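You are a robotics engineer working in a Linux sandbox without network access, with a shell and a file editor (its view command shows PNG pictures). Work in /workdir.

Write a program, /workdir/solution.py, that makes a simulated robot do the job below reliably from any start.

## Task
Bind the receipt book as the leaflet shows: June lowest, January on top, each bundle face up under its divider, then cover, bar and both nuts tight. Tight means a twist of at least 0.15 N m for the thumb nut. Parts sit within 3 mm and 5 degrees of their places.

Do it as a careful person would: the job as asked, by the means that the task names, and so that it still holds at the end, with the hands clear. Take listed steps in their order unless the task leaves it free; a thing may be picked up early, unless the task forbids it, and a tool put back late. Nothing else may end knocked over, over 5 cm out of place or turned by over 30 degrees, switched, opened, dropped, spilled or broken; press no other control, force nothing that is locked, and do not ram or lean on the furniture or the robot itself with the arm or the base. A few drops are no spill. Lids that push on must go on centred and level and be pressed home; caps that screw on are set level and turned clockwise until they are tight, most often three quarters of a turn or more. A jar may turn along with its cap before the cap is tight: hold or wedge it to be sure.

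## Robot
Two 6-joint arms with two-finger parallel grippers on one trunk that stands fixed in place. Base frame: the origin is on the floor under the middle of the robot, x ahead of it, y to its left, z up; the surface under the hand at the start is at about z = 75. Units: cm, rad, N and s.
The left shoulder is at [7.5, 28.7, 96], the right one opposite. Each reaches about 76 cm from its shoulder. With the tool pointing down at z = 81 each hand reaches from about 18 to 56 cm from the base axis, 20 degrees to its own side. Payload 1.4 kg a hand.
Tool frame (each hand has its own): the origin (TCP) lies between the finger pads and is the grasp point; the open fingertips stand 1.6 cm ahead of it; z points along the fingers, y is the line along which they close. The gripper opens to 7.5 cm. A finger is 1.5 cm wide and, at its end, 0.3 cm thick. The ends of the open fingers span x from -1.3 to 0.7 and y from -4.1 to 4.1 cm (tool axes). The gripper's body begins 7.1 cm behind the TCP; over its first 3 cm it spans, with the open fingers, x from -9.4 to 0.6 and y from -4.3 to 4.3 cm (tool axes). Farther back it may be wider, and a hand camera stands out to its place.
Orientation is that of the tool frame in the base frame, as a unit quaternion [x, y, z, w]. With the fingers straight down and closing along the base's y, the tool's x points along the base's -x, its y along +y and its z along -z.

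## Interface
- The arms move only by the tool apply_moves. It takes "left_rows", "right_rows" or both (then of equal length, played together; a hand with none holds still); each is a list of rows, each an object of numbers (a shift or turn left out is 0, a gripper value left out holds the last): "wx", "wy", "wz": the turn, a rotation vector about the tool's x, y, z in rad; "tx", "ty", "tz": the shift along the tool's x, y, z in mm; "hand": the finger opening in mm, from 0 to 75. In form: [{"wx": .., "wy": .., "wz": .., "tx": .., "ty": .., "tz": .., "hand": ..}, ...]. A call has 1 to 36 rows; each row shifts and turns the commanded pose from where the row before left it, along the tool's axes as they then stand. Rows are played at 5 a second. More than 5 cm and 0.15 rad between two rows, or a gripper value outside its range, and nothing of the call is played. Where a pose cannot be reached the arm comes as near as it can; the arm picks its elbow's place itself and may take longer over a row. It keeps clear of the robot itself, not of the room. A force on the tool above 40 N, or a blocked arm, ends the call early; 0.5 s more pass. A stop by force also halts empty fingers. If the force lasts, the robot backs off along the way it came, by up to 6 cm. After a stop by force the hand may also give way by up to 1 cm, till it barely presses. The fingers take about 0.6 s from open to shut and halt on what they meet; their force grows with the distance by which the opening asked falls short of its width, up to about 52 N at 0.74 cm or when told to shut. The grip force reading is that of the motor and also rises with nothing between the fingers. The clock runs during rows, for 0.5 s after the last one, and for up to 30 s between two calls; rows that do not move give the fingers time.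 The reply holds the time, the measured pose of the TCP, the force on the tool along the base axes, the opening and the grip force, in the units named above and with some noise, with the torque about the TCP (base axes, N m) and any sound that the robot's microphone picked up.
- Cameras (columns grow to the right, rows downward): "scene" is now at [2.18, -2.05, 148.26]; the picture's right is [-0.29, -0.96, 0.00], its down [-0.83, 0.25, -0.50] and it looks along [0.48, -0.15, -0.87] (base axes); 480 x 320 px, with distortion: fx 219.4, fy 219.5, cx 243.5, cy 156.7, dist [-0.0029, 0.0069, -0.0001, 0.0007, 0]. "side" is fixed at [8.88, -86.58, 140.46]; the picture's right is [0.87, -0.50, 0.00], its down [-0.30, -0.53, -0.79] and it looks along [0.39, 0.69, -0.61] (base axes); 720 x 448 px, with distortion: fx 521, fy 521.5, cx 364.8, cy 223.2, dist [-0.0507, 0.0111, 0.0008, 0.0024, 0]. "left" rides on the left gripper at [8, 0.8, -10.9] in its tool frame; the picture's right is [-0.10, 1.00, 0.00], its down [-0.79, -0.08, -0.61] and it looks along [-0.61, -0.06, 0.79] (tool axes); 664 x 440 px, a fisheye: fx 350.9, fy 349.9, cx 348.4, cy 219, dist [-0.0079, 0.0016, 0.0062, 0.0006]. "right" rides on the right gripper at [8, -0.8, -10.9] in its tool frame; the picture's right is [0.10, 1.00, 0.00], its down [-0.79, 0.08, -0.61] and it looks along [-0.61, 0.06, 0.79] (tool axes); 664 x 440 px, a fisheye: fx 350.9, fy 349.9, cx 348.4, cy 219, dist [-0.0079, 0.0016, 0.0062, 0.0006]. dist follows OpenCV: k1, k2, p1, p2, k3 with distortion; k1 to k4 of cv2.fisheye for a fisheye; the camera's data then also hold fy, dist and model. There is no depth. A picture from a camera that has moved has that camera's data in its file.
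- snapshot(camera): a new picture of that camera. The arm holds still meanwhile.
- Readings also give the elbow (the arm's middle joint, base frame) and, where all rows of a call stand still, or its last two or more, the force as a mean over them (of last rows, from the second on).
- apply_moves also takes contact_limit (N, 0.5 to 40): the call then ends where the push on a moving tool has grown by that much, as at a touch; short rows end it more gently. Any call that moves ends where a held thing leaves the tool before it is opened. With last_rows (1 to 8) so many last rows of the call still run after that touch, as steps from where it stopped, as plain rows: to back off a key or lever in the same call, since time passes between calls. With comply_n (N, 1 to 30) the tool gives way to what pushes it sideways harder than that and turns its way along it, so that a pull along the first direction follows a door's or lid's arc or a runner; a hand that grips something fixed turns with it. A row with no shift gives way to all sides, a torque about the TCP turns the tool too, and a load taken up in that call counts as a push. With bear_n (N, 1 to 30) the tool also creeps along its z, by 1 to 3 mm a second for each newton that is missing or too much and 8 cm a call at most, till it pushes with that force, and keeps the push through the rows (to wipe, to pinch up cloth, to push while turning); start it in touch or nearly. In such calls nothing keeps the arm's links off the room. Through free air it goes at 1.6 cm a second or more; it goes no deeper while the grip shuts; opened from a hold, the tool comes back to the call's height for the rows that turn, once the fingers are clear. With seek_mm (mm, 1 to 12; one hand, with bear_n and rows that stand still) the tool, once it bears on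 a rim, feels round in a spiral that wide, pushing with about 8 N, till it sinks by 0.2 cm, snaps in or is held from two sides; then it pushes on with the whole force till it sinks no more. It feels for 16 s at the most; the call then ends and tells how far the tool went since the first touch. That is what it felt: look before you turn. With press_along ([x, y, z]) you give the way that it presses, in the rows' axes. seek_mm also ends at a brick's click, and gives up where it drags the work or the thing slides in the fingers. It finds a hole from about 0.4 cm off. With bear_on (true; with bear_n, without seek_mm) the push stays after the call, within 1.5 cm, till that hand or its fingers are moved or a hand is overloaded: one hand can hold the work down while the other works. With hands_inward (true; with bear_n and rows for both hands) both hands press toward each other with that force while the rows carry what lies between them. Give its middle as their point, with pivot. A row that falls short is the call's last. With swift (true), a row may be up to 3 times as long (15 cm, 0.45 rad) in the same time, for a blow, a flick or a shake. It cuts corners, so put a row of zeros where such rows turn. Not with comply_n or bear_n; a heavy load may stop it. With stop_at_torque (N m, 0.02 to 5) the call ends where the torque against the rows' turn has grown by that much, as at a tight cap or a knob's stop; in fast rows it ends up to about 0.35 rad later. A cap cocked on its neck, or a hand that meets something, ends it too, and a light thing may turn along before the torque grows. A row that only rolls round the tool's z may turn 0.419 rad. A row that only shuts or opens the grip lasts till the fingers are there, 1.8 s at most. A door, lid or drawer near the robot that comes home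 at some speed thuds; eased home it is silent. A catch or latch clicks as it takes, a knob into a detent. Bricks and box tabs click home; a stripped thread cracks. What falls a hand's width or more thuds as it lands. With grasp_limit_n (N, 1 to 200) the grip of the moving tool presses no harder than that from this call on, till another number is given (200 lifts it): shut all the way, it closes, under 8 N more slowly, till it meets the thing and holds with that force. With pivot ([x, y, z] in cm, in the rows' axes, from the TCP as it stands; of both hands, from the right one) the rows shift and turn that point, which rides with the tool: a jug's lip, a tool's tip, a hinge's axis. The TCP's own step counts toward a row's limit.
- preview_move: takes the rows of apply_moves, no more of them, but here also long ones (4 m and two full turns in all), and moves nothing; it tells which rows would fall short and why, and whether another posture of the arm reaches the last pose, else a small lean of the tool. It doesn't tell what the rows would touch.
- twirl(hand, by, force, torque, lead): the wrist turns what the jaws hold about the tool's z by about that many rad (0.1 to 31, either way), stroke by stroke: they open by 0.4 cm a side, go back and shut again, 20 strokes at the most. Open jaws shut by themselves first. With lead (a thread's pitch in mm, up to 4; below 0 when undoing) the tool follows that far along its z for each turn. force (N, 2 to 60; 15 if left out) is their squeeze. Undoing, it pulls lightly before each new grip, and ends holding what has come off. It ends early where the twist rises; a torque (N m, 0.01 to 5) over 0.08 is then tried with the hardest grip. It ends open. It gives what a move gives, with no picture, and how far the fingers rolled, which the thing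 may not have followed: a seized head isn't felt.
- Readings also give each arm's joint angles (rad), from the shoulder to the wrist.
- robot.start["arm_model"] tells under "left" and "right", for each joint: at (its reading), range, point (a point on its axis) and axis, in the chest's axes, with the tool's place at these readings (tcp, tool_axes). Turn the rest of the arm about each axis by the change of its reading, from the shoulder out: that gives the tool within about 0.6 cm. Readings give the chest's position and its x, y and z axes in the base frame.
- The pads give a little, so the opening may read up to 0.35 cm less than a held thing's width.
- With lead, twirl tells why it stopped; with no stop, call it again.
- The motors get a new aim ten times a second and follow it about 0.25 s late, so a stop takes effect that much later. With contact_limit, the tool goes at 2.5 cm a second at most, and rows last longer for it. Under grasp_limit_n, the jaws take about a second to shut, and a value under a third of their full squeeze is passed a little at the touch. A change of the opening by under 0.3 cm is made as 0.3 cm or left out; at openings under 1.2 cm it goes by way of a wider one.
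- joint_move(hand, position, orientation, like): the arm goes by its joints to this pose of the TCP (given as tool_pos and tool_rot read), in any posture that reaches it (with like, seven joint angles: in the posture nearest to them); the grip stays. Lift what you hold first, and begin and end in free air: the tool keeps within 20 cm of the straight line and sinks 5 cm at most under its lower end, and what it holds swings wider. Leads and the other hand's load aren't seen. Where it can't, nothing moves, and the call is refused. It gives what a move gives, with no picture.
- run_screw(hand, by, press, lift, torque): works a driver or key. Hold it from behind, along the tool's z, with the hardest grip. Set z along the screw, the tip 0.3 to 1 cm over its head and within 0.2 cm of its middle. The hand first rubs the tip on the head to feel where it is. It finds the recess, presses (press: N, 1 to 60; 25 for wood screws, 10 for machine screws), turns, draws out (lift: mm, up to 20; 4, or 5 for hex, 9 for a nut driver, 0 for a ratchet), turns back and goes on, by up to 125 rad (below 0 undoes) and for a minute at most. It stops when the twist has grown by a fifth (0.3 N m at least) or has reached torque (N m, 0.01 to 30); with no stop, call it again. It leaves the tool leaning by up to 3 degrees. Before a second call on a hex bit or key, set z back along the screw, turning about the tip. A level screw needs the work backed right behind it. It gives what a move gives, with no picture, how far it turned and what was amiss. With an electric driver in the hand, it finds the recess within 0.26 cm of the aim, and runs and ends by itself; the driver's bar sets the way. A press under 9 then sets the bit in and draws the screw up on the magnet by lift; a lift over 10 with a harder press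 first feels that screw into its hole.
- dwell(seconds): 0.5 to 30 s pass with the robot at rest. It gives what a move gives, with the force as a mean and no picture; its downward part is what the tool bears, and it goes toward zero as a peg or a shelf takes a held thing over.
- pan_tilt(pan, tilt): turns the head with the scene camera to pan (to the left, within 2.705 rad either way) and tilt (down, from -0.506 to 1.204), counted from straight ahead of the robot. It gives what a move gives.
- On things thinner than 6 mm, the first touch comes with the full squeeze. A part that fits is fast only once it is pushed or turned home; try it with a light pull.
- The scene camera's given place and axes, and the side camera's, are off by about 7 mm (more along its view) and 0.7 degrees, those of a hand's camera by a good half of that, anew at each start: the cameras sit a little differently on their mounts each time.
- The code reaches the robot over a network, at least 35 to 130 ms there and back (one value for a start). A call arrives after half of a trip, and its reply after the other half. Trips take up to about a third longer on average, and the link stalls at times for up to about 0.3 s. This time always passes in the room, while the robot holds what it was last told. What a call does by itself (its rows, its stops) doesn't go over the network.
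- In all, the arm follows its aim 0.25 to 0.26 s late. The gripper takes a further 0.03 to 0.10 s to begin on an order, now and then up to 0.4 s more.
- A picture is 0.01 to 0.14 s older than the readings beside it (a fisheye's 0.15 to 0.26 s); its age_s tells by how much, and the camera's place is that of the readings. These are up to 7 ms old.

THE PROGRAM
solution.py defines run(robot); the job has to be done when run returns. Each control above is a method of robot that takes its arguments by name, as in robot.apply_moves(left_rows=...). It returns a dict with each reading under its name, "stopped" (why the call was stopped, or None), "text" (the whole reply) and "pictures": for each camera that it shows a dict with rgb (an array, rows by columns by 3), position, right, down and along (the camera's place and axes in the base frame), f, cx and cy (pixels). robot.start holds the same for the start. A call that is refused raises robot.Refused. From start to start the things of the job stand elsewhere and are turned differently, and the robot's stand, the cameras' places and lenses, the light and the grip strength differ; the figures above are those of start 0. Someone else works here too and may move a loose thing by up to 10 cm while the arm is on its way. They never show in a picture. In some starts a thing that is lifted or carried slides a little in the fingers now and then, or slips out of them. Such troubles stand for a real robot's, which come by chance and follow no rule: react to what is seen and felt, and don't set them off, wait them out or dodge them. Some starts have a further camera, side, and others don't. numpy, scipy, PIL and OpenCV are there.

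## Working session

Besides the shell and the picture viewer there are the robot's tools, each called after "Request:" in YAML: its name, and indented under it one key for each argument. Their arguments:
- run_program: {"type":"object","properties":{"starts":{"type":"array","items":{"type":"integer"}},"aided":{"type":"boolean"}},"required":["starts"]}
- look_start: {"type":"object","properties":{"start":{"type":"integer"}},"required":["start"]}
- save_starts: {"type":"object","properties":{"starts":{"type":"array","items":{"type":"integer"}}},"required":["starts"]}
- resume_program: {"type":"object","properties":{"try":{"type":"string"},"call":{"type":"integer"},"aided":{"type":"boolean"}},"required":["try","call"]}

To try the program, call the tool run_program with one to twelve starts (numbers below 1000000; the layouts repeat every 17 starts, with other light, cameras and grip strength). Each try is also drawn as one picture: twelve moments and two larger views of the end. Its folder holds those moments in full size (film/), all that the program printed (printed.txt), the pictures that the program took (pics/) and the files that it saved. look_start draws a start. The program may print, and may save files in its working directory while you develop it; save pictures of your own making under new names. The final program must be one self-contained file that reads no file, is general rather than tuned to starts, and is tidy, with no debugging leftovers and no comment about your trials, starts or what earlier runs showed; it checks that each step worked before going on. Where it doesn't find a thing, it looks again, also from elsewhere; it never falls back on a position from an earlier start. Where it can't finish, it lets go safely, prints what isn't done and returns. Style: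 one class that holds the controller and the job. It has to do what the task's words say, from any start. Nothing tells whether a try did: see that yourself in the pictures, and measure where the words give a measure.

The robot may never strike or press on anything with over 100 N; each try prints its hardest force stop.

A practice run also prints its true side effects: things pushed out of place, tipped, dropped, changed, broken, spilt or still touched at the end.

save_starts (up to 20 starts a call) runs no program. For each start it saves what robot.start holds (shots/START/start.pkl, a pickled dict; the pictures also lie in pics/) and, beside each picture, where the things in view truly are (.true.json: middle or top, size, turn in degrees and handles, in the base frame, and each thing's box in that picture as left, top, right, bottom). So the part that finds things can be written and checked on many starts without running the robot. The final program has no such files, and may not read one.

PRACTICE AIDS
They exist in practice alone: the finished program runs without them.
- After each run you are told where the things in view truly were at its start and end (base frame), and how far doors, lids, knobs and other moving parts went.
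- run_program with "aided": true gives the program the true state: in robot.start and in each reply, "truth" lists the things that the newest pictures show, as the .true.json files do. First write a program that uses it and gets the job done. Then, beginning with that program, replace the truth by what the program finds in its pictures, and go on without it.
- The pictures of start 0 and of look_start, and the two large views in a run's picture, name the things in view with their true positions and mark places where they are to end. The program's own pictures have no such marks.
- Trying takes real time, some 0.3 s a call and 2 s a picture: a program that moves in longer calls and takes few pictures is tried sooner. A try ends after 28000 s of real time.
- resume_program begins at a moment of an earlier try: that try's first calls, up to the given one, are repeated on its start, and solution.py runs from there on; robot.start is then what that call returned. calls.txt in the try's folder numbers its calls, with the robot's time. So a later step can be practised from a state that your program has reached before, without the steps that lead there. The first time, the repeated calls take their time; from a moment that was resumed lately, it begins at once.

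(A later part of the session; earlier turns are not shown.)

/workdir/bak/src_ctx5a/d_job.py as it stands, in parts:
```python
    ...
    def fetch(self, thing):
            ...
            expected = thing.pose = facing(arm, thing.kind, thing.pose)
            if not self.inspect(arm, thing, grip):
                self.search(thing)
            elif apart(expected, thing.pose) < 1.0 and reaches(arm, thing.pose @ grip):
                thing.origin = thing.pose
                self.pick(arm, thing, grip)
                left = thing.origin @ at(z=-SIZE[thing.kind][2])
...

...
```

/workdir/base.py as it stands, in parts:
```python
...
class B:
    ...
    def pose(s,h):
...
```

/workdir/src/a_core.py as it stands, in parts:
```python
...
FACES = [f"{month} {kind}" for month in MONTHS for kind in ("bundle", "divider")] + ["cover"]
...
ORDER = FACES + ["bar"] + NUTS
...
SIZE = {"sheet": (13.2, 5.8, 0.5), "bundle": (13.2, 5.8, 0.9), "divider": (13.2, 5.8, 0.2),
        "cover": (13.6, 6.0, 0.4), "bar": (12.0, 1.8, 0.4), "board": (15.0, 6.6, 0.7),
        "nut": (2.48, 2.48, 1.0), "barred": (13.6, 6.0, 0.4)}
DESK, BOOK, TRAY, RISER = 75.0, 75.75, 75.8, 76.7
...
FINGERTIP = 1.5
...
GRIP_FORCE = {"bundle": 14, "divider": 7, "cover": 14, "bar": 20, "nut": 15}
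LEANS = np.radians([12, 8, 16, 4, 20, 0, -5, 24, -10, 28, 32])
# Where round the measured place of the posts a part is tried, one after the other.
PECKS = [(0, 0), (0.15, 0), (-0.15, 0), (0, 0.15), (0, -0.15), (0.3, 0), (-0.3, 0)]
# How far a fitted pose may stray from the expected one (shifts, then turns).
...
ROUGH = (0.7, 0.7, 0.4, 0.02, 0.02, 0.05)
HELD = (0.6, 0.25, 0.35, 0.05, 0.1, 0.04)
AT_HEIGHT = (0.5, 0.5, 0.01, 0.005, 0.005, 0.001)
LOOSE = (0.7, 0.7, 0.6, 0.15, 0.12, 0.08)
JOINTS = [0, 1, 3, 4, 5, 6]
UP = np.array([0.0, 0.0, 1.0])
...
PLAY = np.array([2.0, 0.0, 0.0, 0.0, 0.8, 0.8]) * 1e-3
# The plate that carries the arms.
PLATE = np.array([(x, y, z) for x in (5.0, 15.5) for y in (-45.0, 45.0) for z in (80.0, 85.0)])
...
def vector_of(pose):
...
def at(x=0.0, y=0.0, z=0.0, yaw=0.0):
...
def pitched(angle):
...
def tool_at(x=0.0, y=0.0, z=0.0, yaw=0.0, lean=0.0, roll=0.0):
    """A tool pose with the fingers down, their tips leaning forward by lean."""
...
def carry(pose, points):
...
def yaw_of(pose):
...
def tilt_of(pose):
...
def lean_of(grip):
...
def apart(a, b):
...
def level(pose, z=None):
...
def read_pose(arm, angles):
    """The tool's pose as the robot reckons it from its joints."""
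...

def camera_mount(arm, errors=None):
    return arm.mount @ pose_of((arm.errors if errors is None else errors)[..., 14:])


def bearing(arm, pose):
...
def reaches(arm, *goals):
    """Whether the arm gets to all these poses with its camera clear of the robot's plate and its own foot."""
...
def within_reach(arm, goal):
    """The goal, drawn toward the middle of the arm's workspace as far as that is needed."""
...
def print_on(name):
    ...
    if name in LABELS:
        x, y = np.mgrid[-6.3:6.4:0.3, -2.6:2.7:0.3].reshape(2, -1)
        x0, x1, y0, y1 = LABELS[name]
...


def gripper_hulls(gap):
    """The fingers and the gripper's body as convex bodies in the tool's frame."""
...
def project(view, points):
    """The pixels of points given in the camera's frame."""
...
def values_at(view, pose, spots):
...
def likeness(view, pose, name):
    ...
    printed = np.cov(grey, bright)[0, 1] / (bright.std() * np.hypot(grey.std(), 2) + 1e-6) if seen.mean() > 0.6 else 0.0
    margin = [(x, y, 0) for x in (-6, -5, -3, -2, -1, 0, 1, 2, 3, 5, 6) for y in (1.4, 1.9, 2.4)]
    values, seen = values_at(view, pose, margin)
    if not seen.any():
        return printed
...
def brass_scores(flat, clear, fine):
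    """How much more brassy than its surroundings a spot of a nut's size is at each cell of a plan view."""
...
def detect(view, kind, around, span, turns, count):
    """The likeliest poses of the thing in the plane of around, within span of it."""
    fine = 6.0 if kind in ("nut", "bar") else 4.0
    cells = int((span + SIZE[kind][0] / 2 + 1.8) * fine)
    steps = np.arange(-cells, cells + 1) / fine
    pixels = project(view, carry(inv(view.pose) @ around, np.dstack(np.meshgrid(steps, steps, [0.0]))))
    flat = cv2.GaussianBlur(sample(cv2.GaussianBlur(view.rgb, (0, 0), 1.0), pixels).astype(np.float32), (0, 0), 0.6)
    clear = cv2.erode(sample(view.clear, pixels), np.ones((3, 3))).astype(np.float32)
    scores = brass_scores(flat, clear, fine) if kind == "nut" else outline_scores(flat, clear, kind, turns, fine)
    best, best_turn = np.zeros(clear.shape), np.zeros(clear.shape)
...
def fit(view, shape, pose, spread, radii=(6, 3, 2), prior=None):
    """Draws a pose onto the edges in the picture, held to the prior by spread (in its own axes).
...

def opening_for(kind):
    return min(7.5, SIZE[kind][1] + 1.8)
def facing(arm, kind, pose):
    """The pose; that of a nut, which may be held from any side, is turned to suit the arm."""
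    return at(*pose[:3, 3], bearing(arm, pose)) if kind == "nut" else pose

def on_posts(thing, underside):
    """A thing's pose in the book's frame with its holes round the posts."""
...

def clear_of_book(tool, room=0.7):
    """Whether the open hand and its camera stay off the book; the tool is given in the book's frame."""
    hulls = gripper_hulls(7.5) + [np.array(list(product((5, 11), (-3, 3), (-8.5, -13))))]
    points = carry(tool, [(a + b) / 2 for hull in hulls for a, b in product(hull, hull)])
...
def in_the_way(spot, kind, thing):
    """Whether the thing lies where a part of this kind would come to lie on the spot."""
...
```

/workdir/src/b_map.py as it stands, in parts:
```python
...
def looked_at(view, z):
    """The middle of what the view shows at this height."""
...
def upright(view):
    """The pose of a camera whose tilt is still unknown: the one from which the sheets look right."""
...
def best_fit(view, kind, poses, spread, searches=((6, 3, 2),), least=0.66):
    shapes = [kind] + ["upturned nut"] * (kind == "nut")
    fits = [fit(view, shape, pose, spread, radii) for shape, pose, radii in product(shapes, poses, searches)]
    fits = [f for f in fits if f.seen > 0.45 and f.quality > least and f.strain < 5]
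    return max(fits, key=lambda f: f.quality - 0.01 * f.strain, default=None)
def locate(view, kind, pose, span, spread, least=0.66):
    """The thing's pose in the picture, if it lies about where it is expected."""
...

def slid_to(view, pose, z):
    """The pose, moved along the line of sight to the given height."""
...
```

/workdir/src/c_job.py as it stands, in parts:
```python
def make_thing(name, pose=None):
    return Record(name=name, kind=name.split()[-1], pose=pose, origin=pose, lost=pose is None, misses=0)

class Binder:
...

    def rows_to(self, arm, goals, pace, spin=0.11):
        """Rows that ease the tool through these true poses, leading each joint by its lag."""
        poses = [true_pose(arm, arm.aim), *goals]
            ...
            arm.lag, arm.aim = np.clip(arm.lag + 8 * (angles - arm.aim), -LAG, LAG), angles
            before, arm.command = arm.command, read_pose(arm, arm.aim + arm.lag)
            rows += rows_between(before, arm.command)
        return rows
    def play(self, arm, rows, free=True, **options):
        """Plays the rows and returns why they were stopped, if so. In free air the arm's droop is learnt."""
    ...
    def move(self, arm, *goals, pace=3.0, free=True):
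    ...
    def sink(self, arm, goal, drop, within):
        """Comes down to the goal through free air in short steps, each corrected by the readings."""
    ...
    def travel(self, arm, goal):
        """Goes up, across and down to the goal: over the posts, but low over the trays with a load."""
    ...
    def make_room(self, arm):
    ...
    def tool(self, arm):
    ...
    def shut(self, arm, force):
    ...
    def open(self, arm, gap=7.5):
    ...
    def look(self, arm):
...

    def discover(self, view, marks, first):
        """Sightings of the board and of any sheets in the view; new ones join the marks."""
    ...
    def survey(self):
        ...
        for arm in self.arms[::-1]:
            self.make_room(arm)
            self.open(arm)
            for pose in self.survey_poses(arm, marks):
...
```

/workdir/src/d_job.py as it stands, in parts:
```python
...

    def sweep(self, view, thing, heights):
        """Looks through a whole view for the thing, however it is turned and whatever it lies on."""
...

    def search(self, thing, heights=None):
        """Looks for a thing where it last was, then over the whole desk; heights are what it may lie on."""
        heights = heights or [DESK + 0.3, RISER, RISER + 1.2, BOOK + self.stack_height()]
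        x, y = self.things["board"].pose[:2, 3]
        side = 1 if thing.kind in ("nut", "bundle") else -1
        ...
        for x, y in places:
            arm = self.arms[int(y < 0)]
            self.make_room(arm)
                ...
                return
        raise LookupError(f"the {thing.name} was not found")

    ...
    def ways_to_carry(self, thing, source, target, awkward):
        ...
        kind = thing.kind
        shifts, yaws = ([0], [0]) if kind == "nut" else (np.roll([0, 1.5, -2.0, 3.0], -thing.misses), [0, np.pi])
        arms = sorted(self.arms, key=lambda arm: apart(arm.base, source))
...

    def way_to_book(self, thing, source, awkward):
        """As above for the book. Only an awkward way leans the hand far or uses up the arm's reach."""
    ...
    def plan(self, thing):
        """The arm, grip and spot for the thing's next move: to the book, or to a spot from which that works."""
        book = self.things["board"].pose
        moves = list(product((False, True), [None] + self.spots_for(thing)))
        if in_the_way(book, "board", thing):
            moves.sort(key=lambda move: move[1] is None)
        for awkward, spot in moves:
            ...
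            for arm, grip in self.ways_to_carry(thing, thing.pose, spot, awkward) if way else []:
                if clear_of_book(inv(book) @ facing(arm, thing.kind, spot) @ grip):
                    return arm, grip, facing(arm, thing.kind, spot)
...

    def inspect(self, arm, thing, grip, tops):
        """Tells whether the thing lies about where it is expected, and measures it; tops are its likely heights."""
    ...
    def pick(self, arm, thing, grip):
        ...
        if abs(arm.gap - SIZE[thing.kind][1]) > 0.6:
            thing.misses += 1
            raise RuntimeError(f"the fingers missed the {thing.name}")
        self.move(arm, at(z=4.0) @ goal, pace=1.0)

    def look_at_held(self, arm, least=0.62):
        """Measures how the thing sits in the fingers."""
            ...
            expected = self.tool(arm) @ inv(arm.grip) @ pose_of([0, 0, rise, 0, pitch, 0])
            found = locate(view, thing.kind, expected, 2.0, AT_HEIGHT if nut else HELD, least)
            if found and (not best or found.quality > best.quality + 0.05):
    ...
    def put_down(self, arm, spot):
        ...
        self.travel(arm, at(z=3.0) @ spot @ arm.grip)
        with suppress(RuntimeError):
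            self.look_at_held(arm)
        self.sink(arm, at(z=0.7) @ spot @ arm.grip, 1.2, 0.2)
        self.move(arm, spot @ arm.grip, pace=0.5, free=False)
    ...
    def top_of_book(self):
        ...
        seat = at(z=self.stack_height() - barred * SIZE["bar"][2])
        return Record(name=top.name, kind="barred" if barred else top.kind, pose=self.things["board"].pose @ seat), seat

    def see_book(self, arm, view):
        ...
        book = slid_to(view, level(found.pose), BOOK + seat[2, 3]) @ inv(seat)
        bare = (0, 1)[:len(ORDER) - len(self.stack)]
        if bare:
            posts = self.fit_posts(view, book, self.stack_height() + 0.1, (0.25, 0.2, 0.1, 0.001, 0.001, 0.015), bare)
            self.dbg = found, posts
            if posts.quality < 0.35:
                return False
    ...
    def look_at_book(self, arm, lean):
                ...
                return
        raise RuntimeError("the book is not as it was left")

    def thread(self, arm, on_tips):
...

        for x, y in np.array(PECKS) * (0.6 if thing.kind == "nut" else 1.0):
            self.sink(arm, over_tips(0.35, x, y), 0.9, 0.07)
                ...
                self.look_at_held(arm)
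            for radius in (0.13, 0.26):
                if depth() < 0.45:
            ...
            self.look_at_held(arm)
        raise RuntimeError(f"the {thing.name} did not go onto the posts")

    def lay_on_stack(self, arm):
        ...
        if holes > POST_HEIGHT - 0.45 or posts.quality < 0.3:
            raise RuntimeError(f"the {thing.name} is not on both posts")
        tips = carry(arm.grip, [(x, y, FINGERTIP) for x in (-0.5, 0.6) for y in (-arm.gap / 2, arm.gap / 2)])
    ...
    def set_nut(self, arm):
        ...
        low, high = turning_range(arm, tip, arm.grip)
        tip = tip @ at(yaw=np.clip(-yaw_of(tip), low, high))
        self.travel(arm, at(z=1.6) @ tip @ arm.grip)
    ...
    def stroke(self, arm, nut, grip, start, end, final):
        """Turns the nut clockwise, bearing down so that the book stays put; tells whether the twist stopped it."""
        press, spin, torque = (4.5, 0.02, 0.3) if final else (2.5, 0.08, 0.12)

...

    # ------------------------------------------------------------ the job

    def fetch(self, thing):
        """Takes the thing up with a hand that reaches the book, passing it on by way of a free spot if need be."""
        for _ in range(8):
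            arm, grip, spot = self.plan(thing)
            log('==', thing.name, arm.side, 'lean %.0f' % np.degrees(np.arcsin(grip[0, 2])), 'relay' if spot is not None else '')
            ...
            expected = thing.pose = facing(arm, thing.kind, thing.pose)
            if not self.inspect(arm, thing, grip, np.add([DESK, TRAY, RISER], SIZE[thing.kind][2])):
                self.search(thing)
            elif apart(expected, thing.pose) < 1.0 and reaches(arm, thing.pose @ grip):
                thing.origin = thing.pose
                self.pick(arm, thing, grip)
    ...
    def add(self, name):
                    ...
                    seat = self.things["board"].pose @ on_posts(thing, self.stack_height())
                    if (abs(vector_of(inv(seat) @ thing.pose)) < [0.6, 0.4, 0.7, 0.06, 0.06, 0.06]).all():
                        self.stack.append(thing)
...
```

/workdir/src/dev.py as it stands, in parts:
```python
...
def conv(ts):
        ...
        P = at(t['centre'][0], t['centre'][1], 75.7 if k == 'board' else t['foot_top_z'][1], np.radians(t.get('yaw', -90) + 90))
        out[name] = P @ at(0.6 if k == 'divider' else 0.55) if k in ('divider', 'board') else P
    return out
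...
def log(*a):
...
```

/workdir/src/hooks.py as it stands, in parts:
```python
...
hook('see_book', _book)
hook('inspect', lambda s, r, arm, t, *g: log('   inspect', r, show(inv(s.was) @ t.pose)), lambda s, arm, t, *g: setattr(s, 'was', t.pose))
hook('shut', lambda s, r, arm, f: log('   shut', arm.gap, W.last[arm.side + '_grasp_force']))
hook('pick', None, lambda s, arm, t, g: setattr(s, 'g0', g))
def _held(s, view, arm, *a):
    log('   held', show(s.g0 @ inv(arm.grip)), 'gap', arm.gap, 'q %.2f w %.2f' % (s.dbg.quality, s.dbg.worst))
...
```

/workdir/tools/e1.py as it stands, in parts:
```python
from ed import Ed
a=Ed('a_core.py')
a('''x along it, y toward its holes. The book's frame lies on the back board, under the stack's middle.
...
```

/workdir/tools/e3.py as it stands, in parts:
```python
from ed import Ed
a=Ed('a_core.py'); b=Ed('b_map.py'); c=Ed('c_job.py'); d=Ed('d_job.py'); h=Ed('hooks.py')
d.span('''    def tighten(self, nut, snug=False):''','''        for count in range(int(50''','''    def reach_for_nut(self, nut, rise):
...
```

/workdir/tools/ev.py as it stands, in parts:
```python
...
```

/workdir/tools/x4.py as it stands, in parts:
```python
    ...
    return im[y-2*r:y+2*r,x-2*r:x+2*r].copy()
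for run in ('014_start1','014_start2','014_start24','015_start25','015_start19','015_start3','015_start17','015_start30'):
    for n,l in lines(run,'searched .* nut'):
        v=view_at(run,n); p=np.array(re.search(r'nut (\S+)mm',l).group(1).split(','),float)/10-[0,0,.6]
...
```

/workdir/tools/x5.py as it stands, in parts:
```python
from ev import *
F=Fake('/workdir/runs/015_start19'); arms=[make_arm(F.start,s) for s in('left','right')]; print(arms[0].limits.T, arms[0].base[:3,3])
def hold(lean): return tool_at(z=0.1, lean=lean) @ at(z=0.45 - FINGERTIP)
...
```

```bash
cd /workdir/tools && cat > e2.py <<'E'
from ed import Ed
a=Ed('a_core.py')
a('''"nut": (2.48, 2.48, 1.0), "barred"''','''"nut": (2.48, 2.48, 1.0), "brass": (2.48, 2.48, 1.0), "barred"''')
a('''    fine = 6.0 if kind in ("nut", "bar") else 4.0
''','''    fine, face = 6.0 if SIZE[kind][1] < 3 else 4.0, 0.6 if kind == "nut" else 0.0
''')
a('np.dstack(np.meshgrid(steps, steps, [0.0]))','np.dstack(np.meshgrid(steps, steps, [face]))')
a('brass_scores(flat, clear, fine) if kind == "nut"','brass_scores(flat, clear, fine) if kind == "brass"')
a('''        x, y = np.mgrid[-6.3:6.4:0.3, -2.6:2.7:0.3].reshape(2, -1)''','''        x, y = np.mgrid[-6.3:6.4:0.3, -2.6:(0.7 if name == "cover" else 2.7):0.3].reshape(2, -1)''')
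a('''    margin = [(x, y, 0) for x in (-6, -5, -3, -2, -1, 0, 1, 2, 3, 5, 6) for y in (1.4, 1.9, 2.4)]
    values, seen = values_at(view, pose, margin)
''','''    margin = ((-6, -5, 5, 6), (-2, -1, 0)) if name == "cover" else ((-6, -5, *range(-3, 4), 5, 6), (1.4, 1.9, 2.4))
    values, seen = values_at(view, pose, list(product(*margin, [0])))
''')
a('PECKS = [(0, 0), (0.15, 0), (-0.15, 0), (0, 0.15), (0, -0.15), (0.3, 0), (-0.3, 0)]','PECKS = [(0, 0), (-0.15, 0), (0.15, 0), (0, 0.15), (0, -0.15), (-0.3, 0), (0.3, 0)]')
a('''LOOSE = (0.7, 0.7, 0.6, 0.15, 0.12, 0.08)
''','''LOOSE = (0.7, 0.7, 0.6, 0.15, 0.12, 0.08)
''')
a('''# The plate that carries the arms.''','''# The joints' stiffness (N cm a rad).
STIFFNESS = np.array([9000, 10000, 7000, 1100, 1100, 900])
# The plate that carries the arms.''')
a('''def camera_mount(''','''def lead_for(arm, angles, force):
    """How far the joints' commands must lie beyond these angles for the tool to push with this force."""
    places = read_pose(arm, angles + 1e-4 * np.eye(7, 6, -1))[:, :3, 3]
    return (places[1:] - places[0]) / 1e-4 @ force / STIFFNESS


def camera_mount(''')
a('''    """The pose; that of a nut, which may be held from any side, is turned to suit the arm."""
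    return at(*pose[:3, 3], bearing(arm, pose)) if kind == "nut" else pose''','''    """The pose; that of an upright nut, which may be held from any side, is turned to suit the arm."""
    return at(*pose[:3, 3], bearing(arm, pose)) if kind == "nut" and tilt_of(pose) < 0.1 else pose''')
a('''def opening_for(''','''def pinch(lean):
    """The tool's pose that holds a fallen nut, whose middle is at the origin, with the very fingertips."""
    return tool_at(z=0.1, lean=lean) @ at(z=0.45 - FINGERTIP)


def opening_for(''')
a('''def clear_of_book(tool, room=0.7):''','''def clear_of_book(tool, room=0.7, gap=7.5):''')
a('hulls = gripper_hulls(7.5) + [','hulls = gripper_hulls(gap) + [')

b=Ed('b_map.py')
b('''    shapes = [kind] + ["upturned nut"] * (kind == "nut")
    fits = [fit(view, shape, pose, spread, radii) for shape, pose, radii in product(shapes, poses, searches)]
''','''    fits = [fit(view, kind, pose, spread, radii) for pose, radii in product(poses, searches)]
''')
b('''def slid_to(''','''def locate_nut(views, place):
    """The pose of a nut that lies at about this place, whichever way up, by all of these views."""
    guesses = [[found.pose for kind in ("nut", "brass") for found in detect(view, kind, place, 1.8, [0.0], 1)] + [place]
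               for view in views]
    flat, askew = [(0, 0), (np.pi, 0)], product(np.pi / 6 * np.arange(1, 6), np.pi / 6 * np.arange(12))
    best, quality = None, 0.55
    for tip, yaw in [*flat, *askew]:
        spread, doubt = (ROUGH, 0.01 * tip) if (tip, yaw) in flat else (LOOSE, 0.05 + 0.1 * abs(np.cos(tip)))
        fits = [best_fit(view, "nut", [pose @ at(yaw=yaw) @ pitched(tip) for pose in poses], spread, [(9, 5, 3, 2)], 0.4)
                for view, poses in zip(views, guesses)]
        if all(fits) and np.mean([f.quality for f in fits]) - doubt > quality:
            best, quality = fits, np.mean([f.quality for f in fits]) - doubt
        if quality > 0.85:
            break
    if not best:
        return None
    sights = [(f.pose - view.pose)[:3, 3] for f, view in zip(best, views)]
    weights = [np.eye(3) - 0.99 * np.outer(sight, sight) / (sight @ sight) for sight in sights]
    middle = np.linalg.solve(sum(weights), sum(weight @ f.pose[:3, 3] for weight, f in zip(weights, best)))
    axis = sum(f.pose[:3, 2] for f in best)
    tip, yaw = np.arctan2(norm(axis[:2]), axis[2]), np.arctan2(axis[1], axis[0])
    if np.sin(tip) < 0.2:
        tip, yaw = np.pi * round(tip / np.pi), 0.0
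    return Record(pose=at(*middle, yaw) @ pitched(tip), quality=quality, fits=best)


def slid_to(''')

c=Ed('c_job.py')
c('''lost=pose is None, misses=0)''','''lost=pose is None, misses=0, decoys=[])''')
c('''    def rows_to(self, arm, goals, pace, spin=0.11):
        """Rows that ease the tool through these true poses, leading each joint by its lag."""''','''    def rows_to(self, arm, goals, pace=3.0, spin=0.11, push=(0, 0, 0)):
        """Rows that ease the tool through these true poses, leading each joint by its lag and for the push (N)."""''')
c('''read_pose(arm, arm.aim + arm.lag)
            rows +=''','''read_pose(arm, angles + arm.lag + lead_for(arm, angles, push))
            rows +=''')
c('''    def discover(''','''    def look_from(self, arm, goal, shift=np.eye(4)):
        """A view from as near to this tool pose as the robot's plate, the book and the arm's reach allow."""
        hidden = max(0.0, 18.0 - (goal @ arm.mount)[0, 3])
        goal = shift @ at(hidden) @ goal @ pitched(0.04 * hidden)
        while not clear_of_book(inv(self.things["board"].pose) @ goal):
            goal = at(z=1.0) @ goal
        self.make_room(arm)
        self.travel(arm, within_reach(arm, goal))
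        self.open(arm)
        return self.look(arm)

    def discover(''')

d=Ed('d_job.py')
d.span('''    def sweep(''','''    def search(''','''    def sweep(self, view, thing, under):
        """What may be the thing in a whole view, however it is turned, if it lies at about this height."""
        around = looked_at(view, under + SIZE[thing.kind][2])
        if thing.kind == "nut":
            others = [t.pose for t in self.things.values() if t.kind == "nut" and t is not thing]
            for guess in detect(view, "brass", around, 20, [0.0], 5):
                found = guess.score > 0.55 and locate_nut([view], guess.pose)
                if found and found.quality > 0.65 and all(apart(found.pose, other) > 2 for other in others):
                    yield found
            return
        turns = 0.05 * np.arange(-31, 32) if thing.kind == "bar" else 0.07 * np.arange(-45, 45)
        for guess in detect(view, thing.kind, around, 20, turns, 12):
            found = best_fit(view, thing.kind, [guess.pose], LOOSE, [(9, 5, 3, 2)], 0.72)
            if found and found.seen > 0.7 and found.worst > 0.4 and self.recognise(view, thing, found):
                yield found

''')
d('''        heights = heights or [DESK + 0.3, RISER, RISER + 1.2, BOOK + self.stack_height()]
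''','''        low = [TRAY] if thing.kind == "nut" else [DESK + 0.3, RISER, RISER + 1.2]
        heights = heights or low + [BOOK + self.stack_height()]
''')
d.span('''            arm = self.arms[int(y < 0)]''','''        raise LookupError(f"the {thing.name} was not found")''','''            view = self.look_from(self.arms[int(y < 0)], tool_at(x, y, TRAY, lean=min(0.3, (x - 33) / 50)) @ at(z=-13.5))
            finds = [found for under in heights for found in self.sweep(view, thing, under)
                     if sum(apart(found.pose, decoy) < 2 for decoy in thing.decoys) < 2]
            if finds:
                thing.pose, thing.lost = max(finds, key=lambda found: found.quality).pose, False
                return
''')
d.span('''        shifts, yaws = ([0], [0])''','''    def way_to_book''','''        shifts = np.roll([0, 0.7, -0.7, 4.5] if kind == "bar" else [0, 1.5, -2.0, 3.0], -thing.misses)
        choices = [(0, [0]), (0, [0.7, -0.7, 1.4, -1.4])] if kind == "nut" else [(s, [0, np.pi]) for s in shifts[:2]]
        arms = sorted(self.arms, key=lambda arm: apart(arm.base, source))
        for (shift, yaws), lean, arm in product(choices, LEANS, arms):
            for grip in (grip_for(kind, lean, shift, yaw) for yaw in yaws):
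                start, end = facing(arm, kind, source) @ grip, facing(arm, kind, target) @ grip
                if reaches(arm, end, start, at(z=3) @ start) and (awkward or self.has_room(start, kind)):
                    yield arm, grip

    def has_room(self, tool, kind):
        return clear_of_book(inv(self.things["board"].pose) @ tool, gap=opening_for(kind))

''')
d('''                if clear_of_book(inv(book) @ facing(arm, thing.kind, spot) @ grip):''','''                if self.has_room(facing(arm, thing.kind, spot) @ grip, thing.kind):''')
d('''        book = self.things["board"].pose
        moves = list(product((False, True), [None] + self.spots_for(thing)))
        if in_the_way(book, "board", thing):
''','''        if thing.kind == "nut" and tilt_of(thing.pose) > 0.1:
            return self.plan_to_right(thing)
        moves = list(product((False, True), [None] + self.spots_for(thing)))
        if in_the_way(self.things["board"].pose, "board", thing) or self.covers_another(thing):
''')
d.span('''    def inspect(''','''    def look_at_held''','''    def tipping_places(self):
        """The arms and the headings at free spots in front with which a hand can lean far both ways."""
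        book = self.things["board"].pose
        spots = sorted((s for s in self.free_spots if (inv(book) @ s)[0, 3] < -5), key=lambda s: apart(s, book))
        for spot, arm, heading in product(spots, self.arms, [1.25, -1.25, 1.0, -1.0, 1.45, -1.45, 0.75, -0.75]):
            place = at(*spot[:3, 3], heading)
            tools = [place @ at(z=z) @ pinch(lean) for z, lean in product((0.6, 4.5), (-0.73, 0.73))]
            if apart(arm.base, place) < 42 and reaches(arm, *tools) and all(self.has_room(t, "nut") for t in tools):
                yield arm, place

    def plan_to_right(self, nut):
        """The next move for a fallen nut: to a tipping place, and there a quarter turn toward upright."""
        tipped, places = tilt_of(nut.pose), list(self.tipping_places())
        swing = min(0.7, (tipped - (np.pi / 2 if tipped > 2 else 0)) / 2)
        moves = [(arm, place, yaw, -lean, lean) for arm, place in places if apart(place, nut.pose) < 2.5
                 for yaw, lean in ([(yaw_of(place), swing)] if tipped > 3 else [(0, swing), (np.pi, -swing)])]
        moves += [(arm, place, yaw, lean, lean) for lean, (arm, place) in product(LEANS, places)
                  for yaw in ([bearing(arm, nut.pose), 0.7, -0.7] if tipped > 3 else [0, np.pi])]
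        for awkward, (arm, place, yaw, first, last) in product((False, True), moves):
            grip = pitched(-tipped) @ at(yaw=yaw) @ pinch(first)
            start, spot = nut.pose @ grip, place @ pinch(last) @ inv(grip)
            if reaches(arm, start, at(z=3) @ start) and (awkward or self.has_room(start, "nut")):
                up, out = np.cos(tilt_of(spot)), np.sin(tilt_of(spot))
                return arm, grip, at(z=max(0.6 * abs(up) + 1.24 * out, up + 0.7 * out)) @ spot
        raise LookupError(f"the fallen {nut.name} is out of reach")

    def covers_another(self, thing):
        """Whether this sheet lies so squarely on another that a grip would take both."""
        others = [t.pose for t in self.things.values() if t.name in FACES and t is not thing and t not in self.stack]
        return thing.name in FACES and any((abs((inv(thing.pose) @ pose)[:2, 3]) < [8, 2]).all() for pose in others)

    def inspect(self, arm, thing, grip):
        """Tells whether the thing lies about where it is expected, and measures it."""
        if thing.kind == "nut":
            return self.inspect_nut(arm, thing)
        for shift in (at(), at(2, 2, 3)):
            view = self.look_from(arm, at(z=5.0) @ thing.pose @ grip, shift)
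            found = locate(view, thing.kind, thing.pose, 1.5, ROUGH if tilt_of(thing.pose) < 0.01 else LOOSE)
            if self.recognise(view, thing, found):
                flat = best_fit(view, thing.kind, [level(found.pose)], ROUGH, least=found.quality - 0.03) or found
                thing.pose = level(flat.pose) if tilt_of(flat.pose) < 0.04 else found.pose
                for top in np.add([DESK, TRAY, RISER], SIZE[thing.kind][2]):
                    if abs(thing.pose[2, 3] - top) < 0.15:
                        thing.pose = slid_to(view, thing.pose, top)
                return True
        return False

    def inspect_nut(self, arm, nut):
        """A nut is too small to tell its distance, so it is looked at from two sides."""
        place = at(*nut.pose[:3, 3], bearing(arm, nut.pose))
        lean = np.clip((apart(arm.base, place) - 36) / 45, 0, 0.5)
        found = locate_nut([self.look_from(arm, place @ tool_at(yaw=yaw, lean=lean) @ at(z=-6)) for yaw in (-0.3, 0.3)],
                           place)
        if found:
            nut.pose = facing(arm, "nut", found.pose)
        self.dbg = found
        return bool(found)

    def feel_face(self, arm, thing, goal):
        """Feels for the thing's face, then brings the open fingers down no deeper than it is thick."""
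        depth = -carry(inv(thing.pose) @ goal, [0, 0, FINGERTIP])[2]
        self.open(arm, 2.5)
        self.sink(arm, at(z=depth + 0.6) @ goal, 1.2, 0.3)
        self.move(arm, at(z=depth - 0.5) @ goal, pace=0.3, free=False)
        goal = at(z=(self.tool(arm) - goal)[2, 3] - 0.7 * SIZE[thing.kind][2]) @ goal
        log('   felt', show(inv(thing.pose) @ self.tool(arm) @ at(z=FINGERTIP)), arm.force)
        for _ in range(4):
            self.move(arm, at(z=1.2) @ goal, pace=0.5, free=False)
            self.open(arm, opening_for(thing.kind))
            for height in (0.8, 0.5, 0.3, 0.15, 0.08, 0.0, 0.0, 0.0, 0.0):
                if (self.tool(arm) - goal)[2, 3] > 0.03:
                    self.move(arm, at(z=height) @ goal, pace=0.2)
            log('   shallow', (self.tool(arm) - goal)[:3, 3])
            if abs((self.tool(arm) - goal)[2, 3]) < 0.25 * SIZE[thing.kind][2]:
                break

    def pick(self, arm, thing, grip):
        goal = thing.pose @ grip
        self.move(arm, at(z=3.2) @ goal, pace=1.5)
        if self.covers_another(thing) or thing.name in FACES and thing.misses % 3 == 2:
            self.feel_face(arm, thing, goal)
        else:
            self.open(arm, opening_for(thing.kind))
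            self.sink(arm, at(z=1.3) @ goal, 1.2, 0.2)
            self.move(arm, goal, pace=0.5, free=False)
        self.shut(arm, GRIP_FORCE[thing.kind])
        arm.holds, arm.grip = thing, inv(thing.pose) @ at(z=(self.tool(arm) - goal)[2, 3]) @ goal
        if abs(arm.gap - SIZE[thing.kind][1]) > 0.6:
            thing.misses += 1
            raise RuntimeError(f"the fingers missed the {thing.name}")
        self.move(arm, at(z=4.0) @ goal, pace=1.0)

''')
d('''        with suppress(RuntimeError):
            self.look_at_held(arm)
''','''        if thing.kind != "nut":
            with suppress(RuntimeError):
                self.look_at_held(arm)
''')
d('''AT_HEIGHT if nut else HELD, least)''','''AT_HEIGHT if nut else HELD, 0.5 if nut else least)''')
d('''        return Record(name=top.name, kind="barred" if barred else top.kind, pose=self.things["board"].pose @ seat), seat''','''        kind = "barred" if barred else top.kind
        return Record(name=top.name, kind=kind, pose=self.things["board"].pose @ seat, decoys=[]), seat''')
d('''        bare = (0, 1)[:len(ORDER) - len(self.stack)]
        if bare:
            posts = self.fit_posts(view, book, self.stack_height() + 0.1, (0.25, 0.2, 0.1, 0.001, 0.001, 0.015), bare)
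            self.dbg = found, posts
''','''        self.dbg = found, Record(quality=0, worst=0, pose=book)
        if top.kind != "barred":
            posts = self.fit_posts(view, book, self.stack_height() + 0.1, (0.25, 0.2, 0.1, 0.001, 0.001, 0.015))
            self.dbg = found, posts
''')
d.span('''            self.make_room(arm)
            self.travel(arm, within_reach(arm, shift @ board.pose''','''                return
        raise RuntimeError("the book is not''','''            if self.see_book(arm, self.look_from(arm, shift @ board.pose @ tool_at(z=height, lean=np.clip(lean, -0.2, 0.25)))):
''')
d('''        for x, y in np.array(PECKS) * (0.6 if thing.kind == "nut" else 1.0):''','''        for x, y in PECKS:''')
d('''            for radius in (0.13, 0.26):''','''            for radius in np.arange(0.2, 0.65, 0.08) if thing.kind == "nut" else (0.13, 0.26):''')
d('''        raise RuntimeError(f"the {thing.name} did not go onto the posts")''','''        thing.misses += 1
        raise RuntimeError(f"the {thing.name} did not go onto the posts")''')
d('''            raise RuntimeError(f"the {thing.name} is not on both posts")''','''            thing.misses += 1
            raise RuntimeError(f"the {thing.name} is not on both posts")''')
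d('np.clip(-yaw_of(tip), low, high)','np.clip(-yaw_of(tip @ arm.grip), low, high)')
d.span('''        press, spin, torque = (4.5''','''    # ------------------------------------------------------------ the job''','''        press, spin, torque = (15, 0.02, 0.3) if final else (8, 0.09, 0.12)
        push = press * self.things["board"].pose[:3, :3] @ [0, -0.1, -1]

        def held(turn):
            return nut.pose @ at(yaw=turn) @ grip

        def turned():
            return yaw_of(inv(nut.pose) @ self.tool(arm))

        if final:
            start, end = (start + end) / 2 + 0.3, (start + end) / 2 - 0.3
        self.move(arm, *map(held, np.linspace(turned(), start, 12)), spin=0.125)
        self.note2(arm, nut, grip, 'open')
        self.play(arm, self.rows_to(arm, [held(start)]) + [{"hand": 0.0}], False, grasp_limit_n=200)
        if abs(arm.gap - SIZE["nut"][1]) > 0.5:
            raise RuntimeError(f"the fingers missed the {nut.name}")
        self.play(arm, [row for share in (0.5, 1) for row in self.rows_to(arm, [held(start)], push=share * push)], False)
        self.note2(arm, nut, grip, 'pressed')
        rows = self.rows_to(arm, [held(turn) for turn in np.linspace(start, end, 12)], 1.0, spin, push)
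        stopped = self.play(arm, rows, False, stop_at_torque=torque)
        self.note2(arm, nut, grip, 'turned')
        self.play(arm, self.rows_to(arm, [held(turned())]) + [{"hand": 10 * opening_for("nut")}], False)
        self.open(arm, opening_for("nut"))
        return "torque" in str(stopped)

    def reach_for_nut(self, nut):
        """Brings the open fingers round a nut on its post."""
        for _ in range(2):
            seat = self.things["board"].pose @ on_posts(nut, self.stack_height())
            arm, grip, start, end = self.way_to_turn(seat)
            log('== turn', nut.name, arm.side, 'lean %.0f' % np.degrees(lean_of(grip)), start, end)
            nut.pose = seat
            if self.inspect(arm, nut, grip) and tilt_of(nut.pose) < 0.1:
                nut.pose = level(nut.pose, min(seat[2, 3], nut.pose[2, 3] + 0.2))
                self.open(arm, opening_for("nut"))
                self.move(arm, at(z=2.5) @ nut.pose @ grip, nut.pose @ grip, pace=1.0)
                return arm, grip, start, end
            self.look_at_book(arm, lean_of(grip))
        self.stack.remove(nut)
        nut.lost = True
        raise RuntimeError(f"the {nut.name} is not on its post")

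    def tighten(self, nut):
        """Runs the nut down till it resists, then till it stands the full twist; tells whether it had to be turned."""
        snug = nut.name in self.done
        arm, grip, start, end = self.reach_for_nut(nut)
        self.book_seen_by = None
        for count in range(int(70 / (start - end))):
            stopped = self.stroke(arm, nut, grip, start, end, snug)
            if stopped and snug:
                self.move(arm, at(z=4) @ self.tool(arm), pace=1.0)
                return count > 0
            snug = stopped
        raise LookupError(f"the {nut.name} does not get tight")

''')
d('''        for _ in range(8):
            arm, grip, spot''','''        for _ in range(12):
            arm, grip, spot''')
d.span('''            if not self.inspect(arm, thing, grip, np.add''','''                thing.origin = thing.pose''','''            if not self.inspect(arm, thing, grip):
                thing.decoys.append(expected)
                self.search(thing)
            elif norm(vector_of(inv(expected) @ thing.pose) / [1, 1, 1, 0.3, 0.3, 0.3]) < 1.3 and reaches(arm, thing.pose @ grip):
''')
d('''                    if (abs(vector_of(inv(seat) @ thing.pose)) < [0.6, 0.4, 0.7, 0.06, 0.06, 0.06]).all():''','''                    if (abs(vector_of(inv(seat) @ thing.pose)) < [0.6, 0.4, 0.7, 0.06, 0.06, 0.8 / SIZE[thing.kind][0]]).all():''')
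h=Ed('hooks.py')
h("""log('   inspect', r, show(inv(s.was) @ t.pose))""","""log('   inspect', r, show(inv(s.was) @ t.pose), *(('q %.2f tilt %.0f z %.2f' % (s.dbg.quality, np.degrees(tilt_of(t.pose)), t.pose[2, 3]), rawnut()) if r and t.kind == 'nut' else ()))""")
h("def _held(","""def rawnut(): return [(q['centre'], q['yaw'], q['tilt']) for q in W.rec[-1][2].get('truth', []) if 'nut' in q['name']]
def _held(""")
v=Ed('dev.py')
v("""if k in ('divider', 'board') else P""","""if k in ('divider', 'board') else P @ at(z=-.6 * (k == 'nut'))""")
E
python e2.py; grep -n "in self.stack\|stack.remove" ../src/d_job.py; cat > x6.py <<'E'
from ev import *
import time
ims=[]
def crop(v,f,P):
    c=project(v,carry(inv(v.pose),[P[:3,3]]))[0]; r=40
    im=draw(v,[f] if f else [],2); im=cv2.copyMakeBorder(im,200,200,200,200,0); x,y=np.int32(c*2)+200
    return im[y-2*r:y+2*r,x-2*r:x+2*r].copy()
for run in ('014_start1','014_start2','014_start24','015_start25','015_start19','015_start3','015_start17','015_start30'):
    ns=[n for n,l in lines(run,'searched .* nut')]+{'014_start2':[738,741,747,768,779],'015_start3':[995,1020]}.get(run,[])
    for n in ns:
        v=view_at(run,n); t=time.time(); out=[]
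        for g in detect(v,'brass',looked_at(v,76.8),20,[0.],5):
            if g.score<.55: continue
            f=locate_nut([v],g.pose); out.append('%.2f:'%g.score+('q%.2f t%.0f z%.1f'%(f.quality,np.degrees(tilt_of(f.pose)),f.pose[2,3]) if f else '-'))
            im=crop(v,f and f.fits[0],g.pose); cv2.putText(im,'%d %s'%(n,out[-1][5:15]),(2,14),0,.45,(255,255,0),1); ims.append(im)
        print(run,n,out,'%.1fs'%(time.time()-t))
sheet(ims,9,'a.png')
E
python x6.py
```

```text
6:        rivals = [name for name in FACES + ["board"] if name not in [t.name for t in self.stack[:-1]]]
49:        return sum(SIZE[thing.kind][2] for thing in self.stack if thing.kind != "nut")
129:        others = [t.pose for t in self.things.values() if t.name in FACES and t is not thing and t not in self.stack]
400:        self.stack.remove(nut)
466:                if thing not in self.stack:
014_start1 643 ['1.04:q0.83 t0 z76.8', '0.91:q0.84 t0 z76.7'] 2.5s
014_start2 598 ['0.92:q0.77 t0 z76.8', '0.81:q0.89 t0 z76.7'] 1.2s
014_start2 675 ['0.99:q0.80 t0 z76.8'] 1.1s
014_start2 734 ['1.10:q0.79 t180 z76.6', '1.06:q0.61 t124 z76.8', '0.85:q0.77 t92 z76.8', '0.76:q0.69 t89 z76.7'] 4.3s
014_start2 744 ['1.14:q0.79 t0 z76.6', '1.10:q0.73 t123 z76.9', '0.91:q0.64 t56 z76.8', '0.68:q0.68 t91 z76.6'] 4.2s
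014_start2 762 ['1.30:q0.57 t97 z76.4', '1.14:q0.80 t0 z76.6', '0.72:q0.64 t91 z76.1'] 3.2s
014_start2 738 ['1.05:q0.79 t180 z76.1', '0.95:q0.64 t89 z76.5', '0.71:q0.72 t139 z76.9'] 3.1s
014_start2 741 ['1.20:q0.67 t127 z76.5', '1.02:q0.82 t180 z76.2', '0.79:q0.64 t51 z77.1'] 3.1s
014_start2 747 ['1.21:q0.62 t38 z76.9', '1.08:q0.69 t90 z76.3', '1.02:q0.80 t180 z76.1', '0.81:-'] 4.3s
014_start2 768 ['1.37:-', '1.10:q0.65 t90 z76.3', '1.02:q0.82 t180 z76.0', '0.84:q0.62 t150 z77.2'] 3.9s
014_start2 779 ['0.93:q0.65 t131 z77.0', '0.79:-'] 2.0s
014_start24 568 ['0.85:q0.94 t0 z76.9'] 0.0s
015_start25 752 ['1.14:q0.82 t0 z76.8', '0.80:q0.84 t0 z76.8'] 2.0s
015_start25 773 ['0.96:q0.95 t0 z77.5', '0.67:-'] 1.0s
015_start25 975 ['0.80:q0.88 t0 z76.9'] 0.0s
015_start25 994 ['0.78:q0.77 t0 z76.8'] 1.1s
015_start19 598 ['1.01:q0.90 t0 z76.8', '0.87:q0.80 t0 z76.8'] 1.1s
015_start19 784 ['0.93:q0.95 t0 z76.8'] 0.0s
015_start3 751 ['1.02:q0.89 t0 z76.7', '0.86:q0.98 t0 z76.8'] 0.1s
015_start3 779 ['0.94:q0.95 t0 z76.7', '0.85:q0.84 t180 z76.6'] 1.0s
015_start3 989 ['0.84:q0.82 t180 z76.5'] 1.0s
015_start3 995 ['0.97:q0.73 t180 z76.5'] 1.0s
015_start3 1020 ['1.29:q0.56 t129 z76.9', '1.00:-', '0.92:-'] 2.6s
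015_start17 677 ['0.95:q0.65 t142 z76.9', '0.92:q0.92 t0 z76.8'] 1.1s
015_start30 639 ['1.27:q0.77 t0 z77.0', '1.06:q0.88 t0 z76.7'] 1.1s
015_start30 846 ['1.08:q0.81 t0 z76.8'] 1.1s
```

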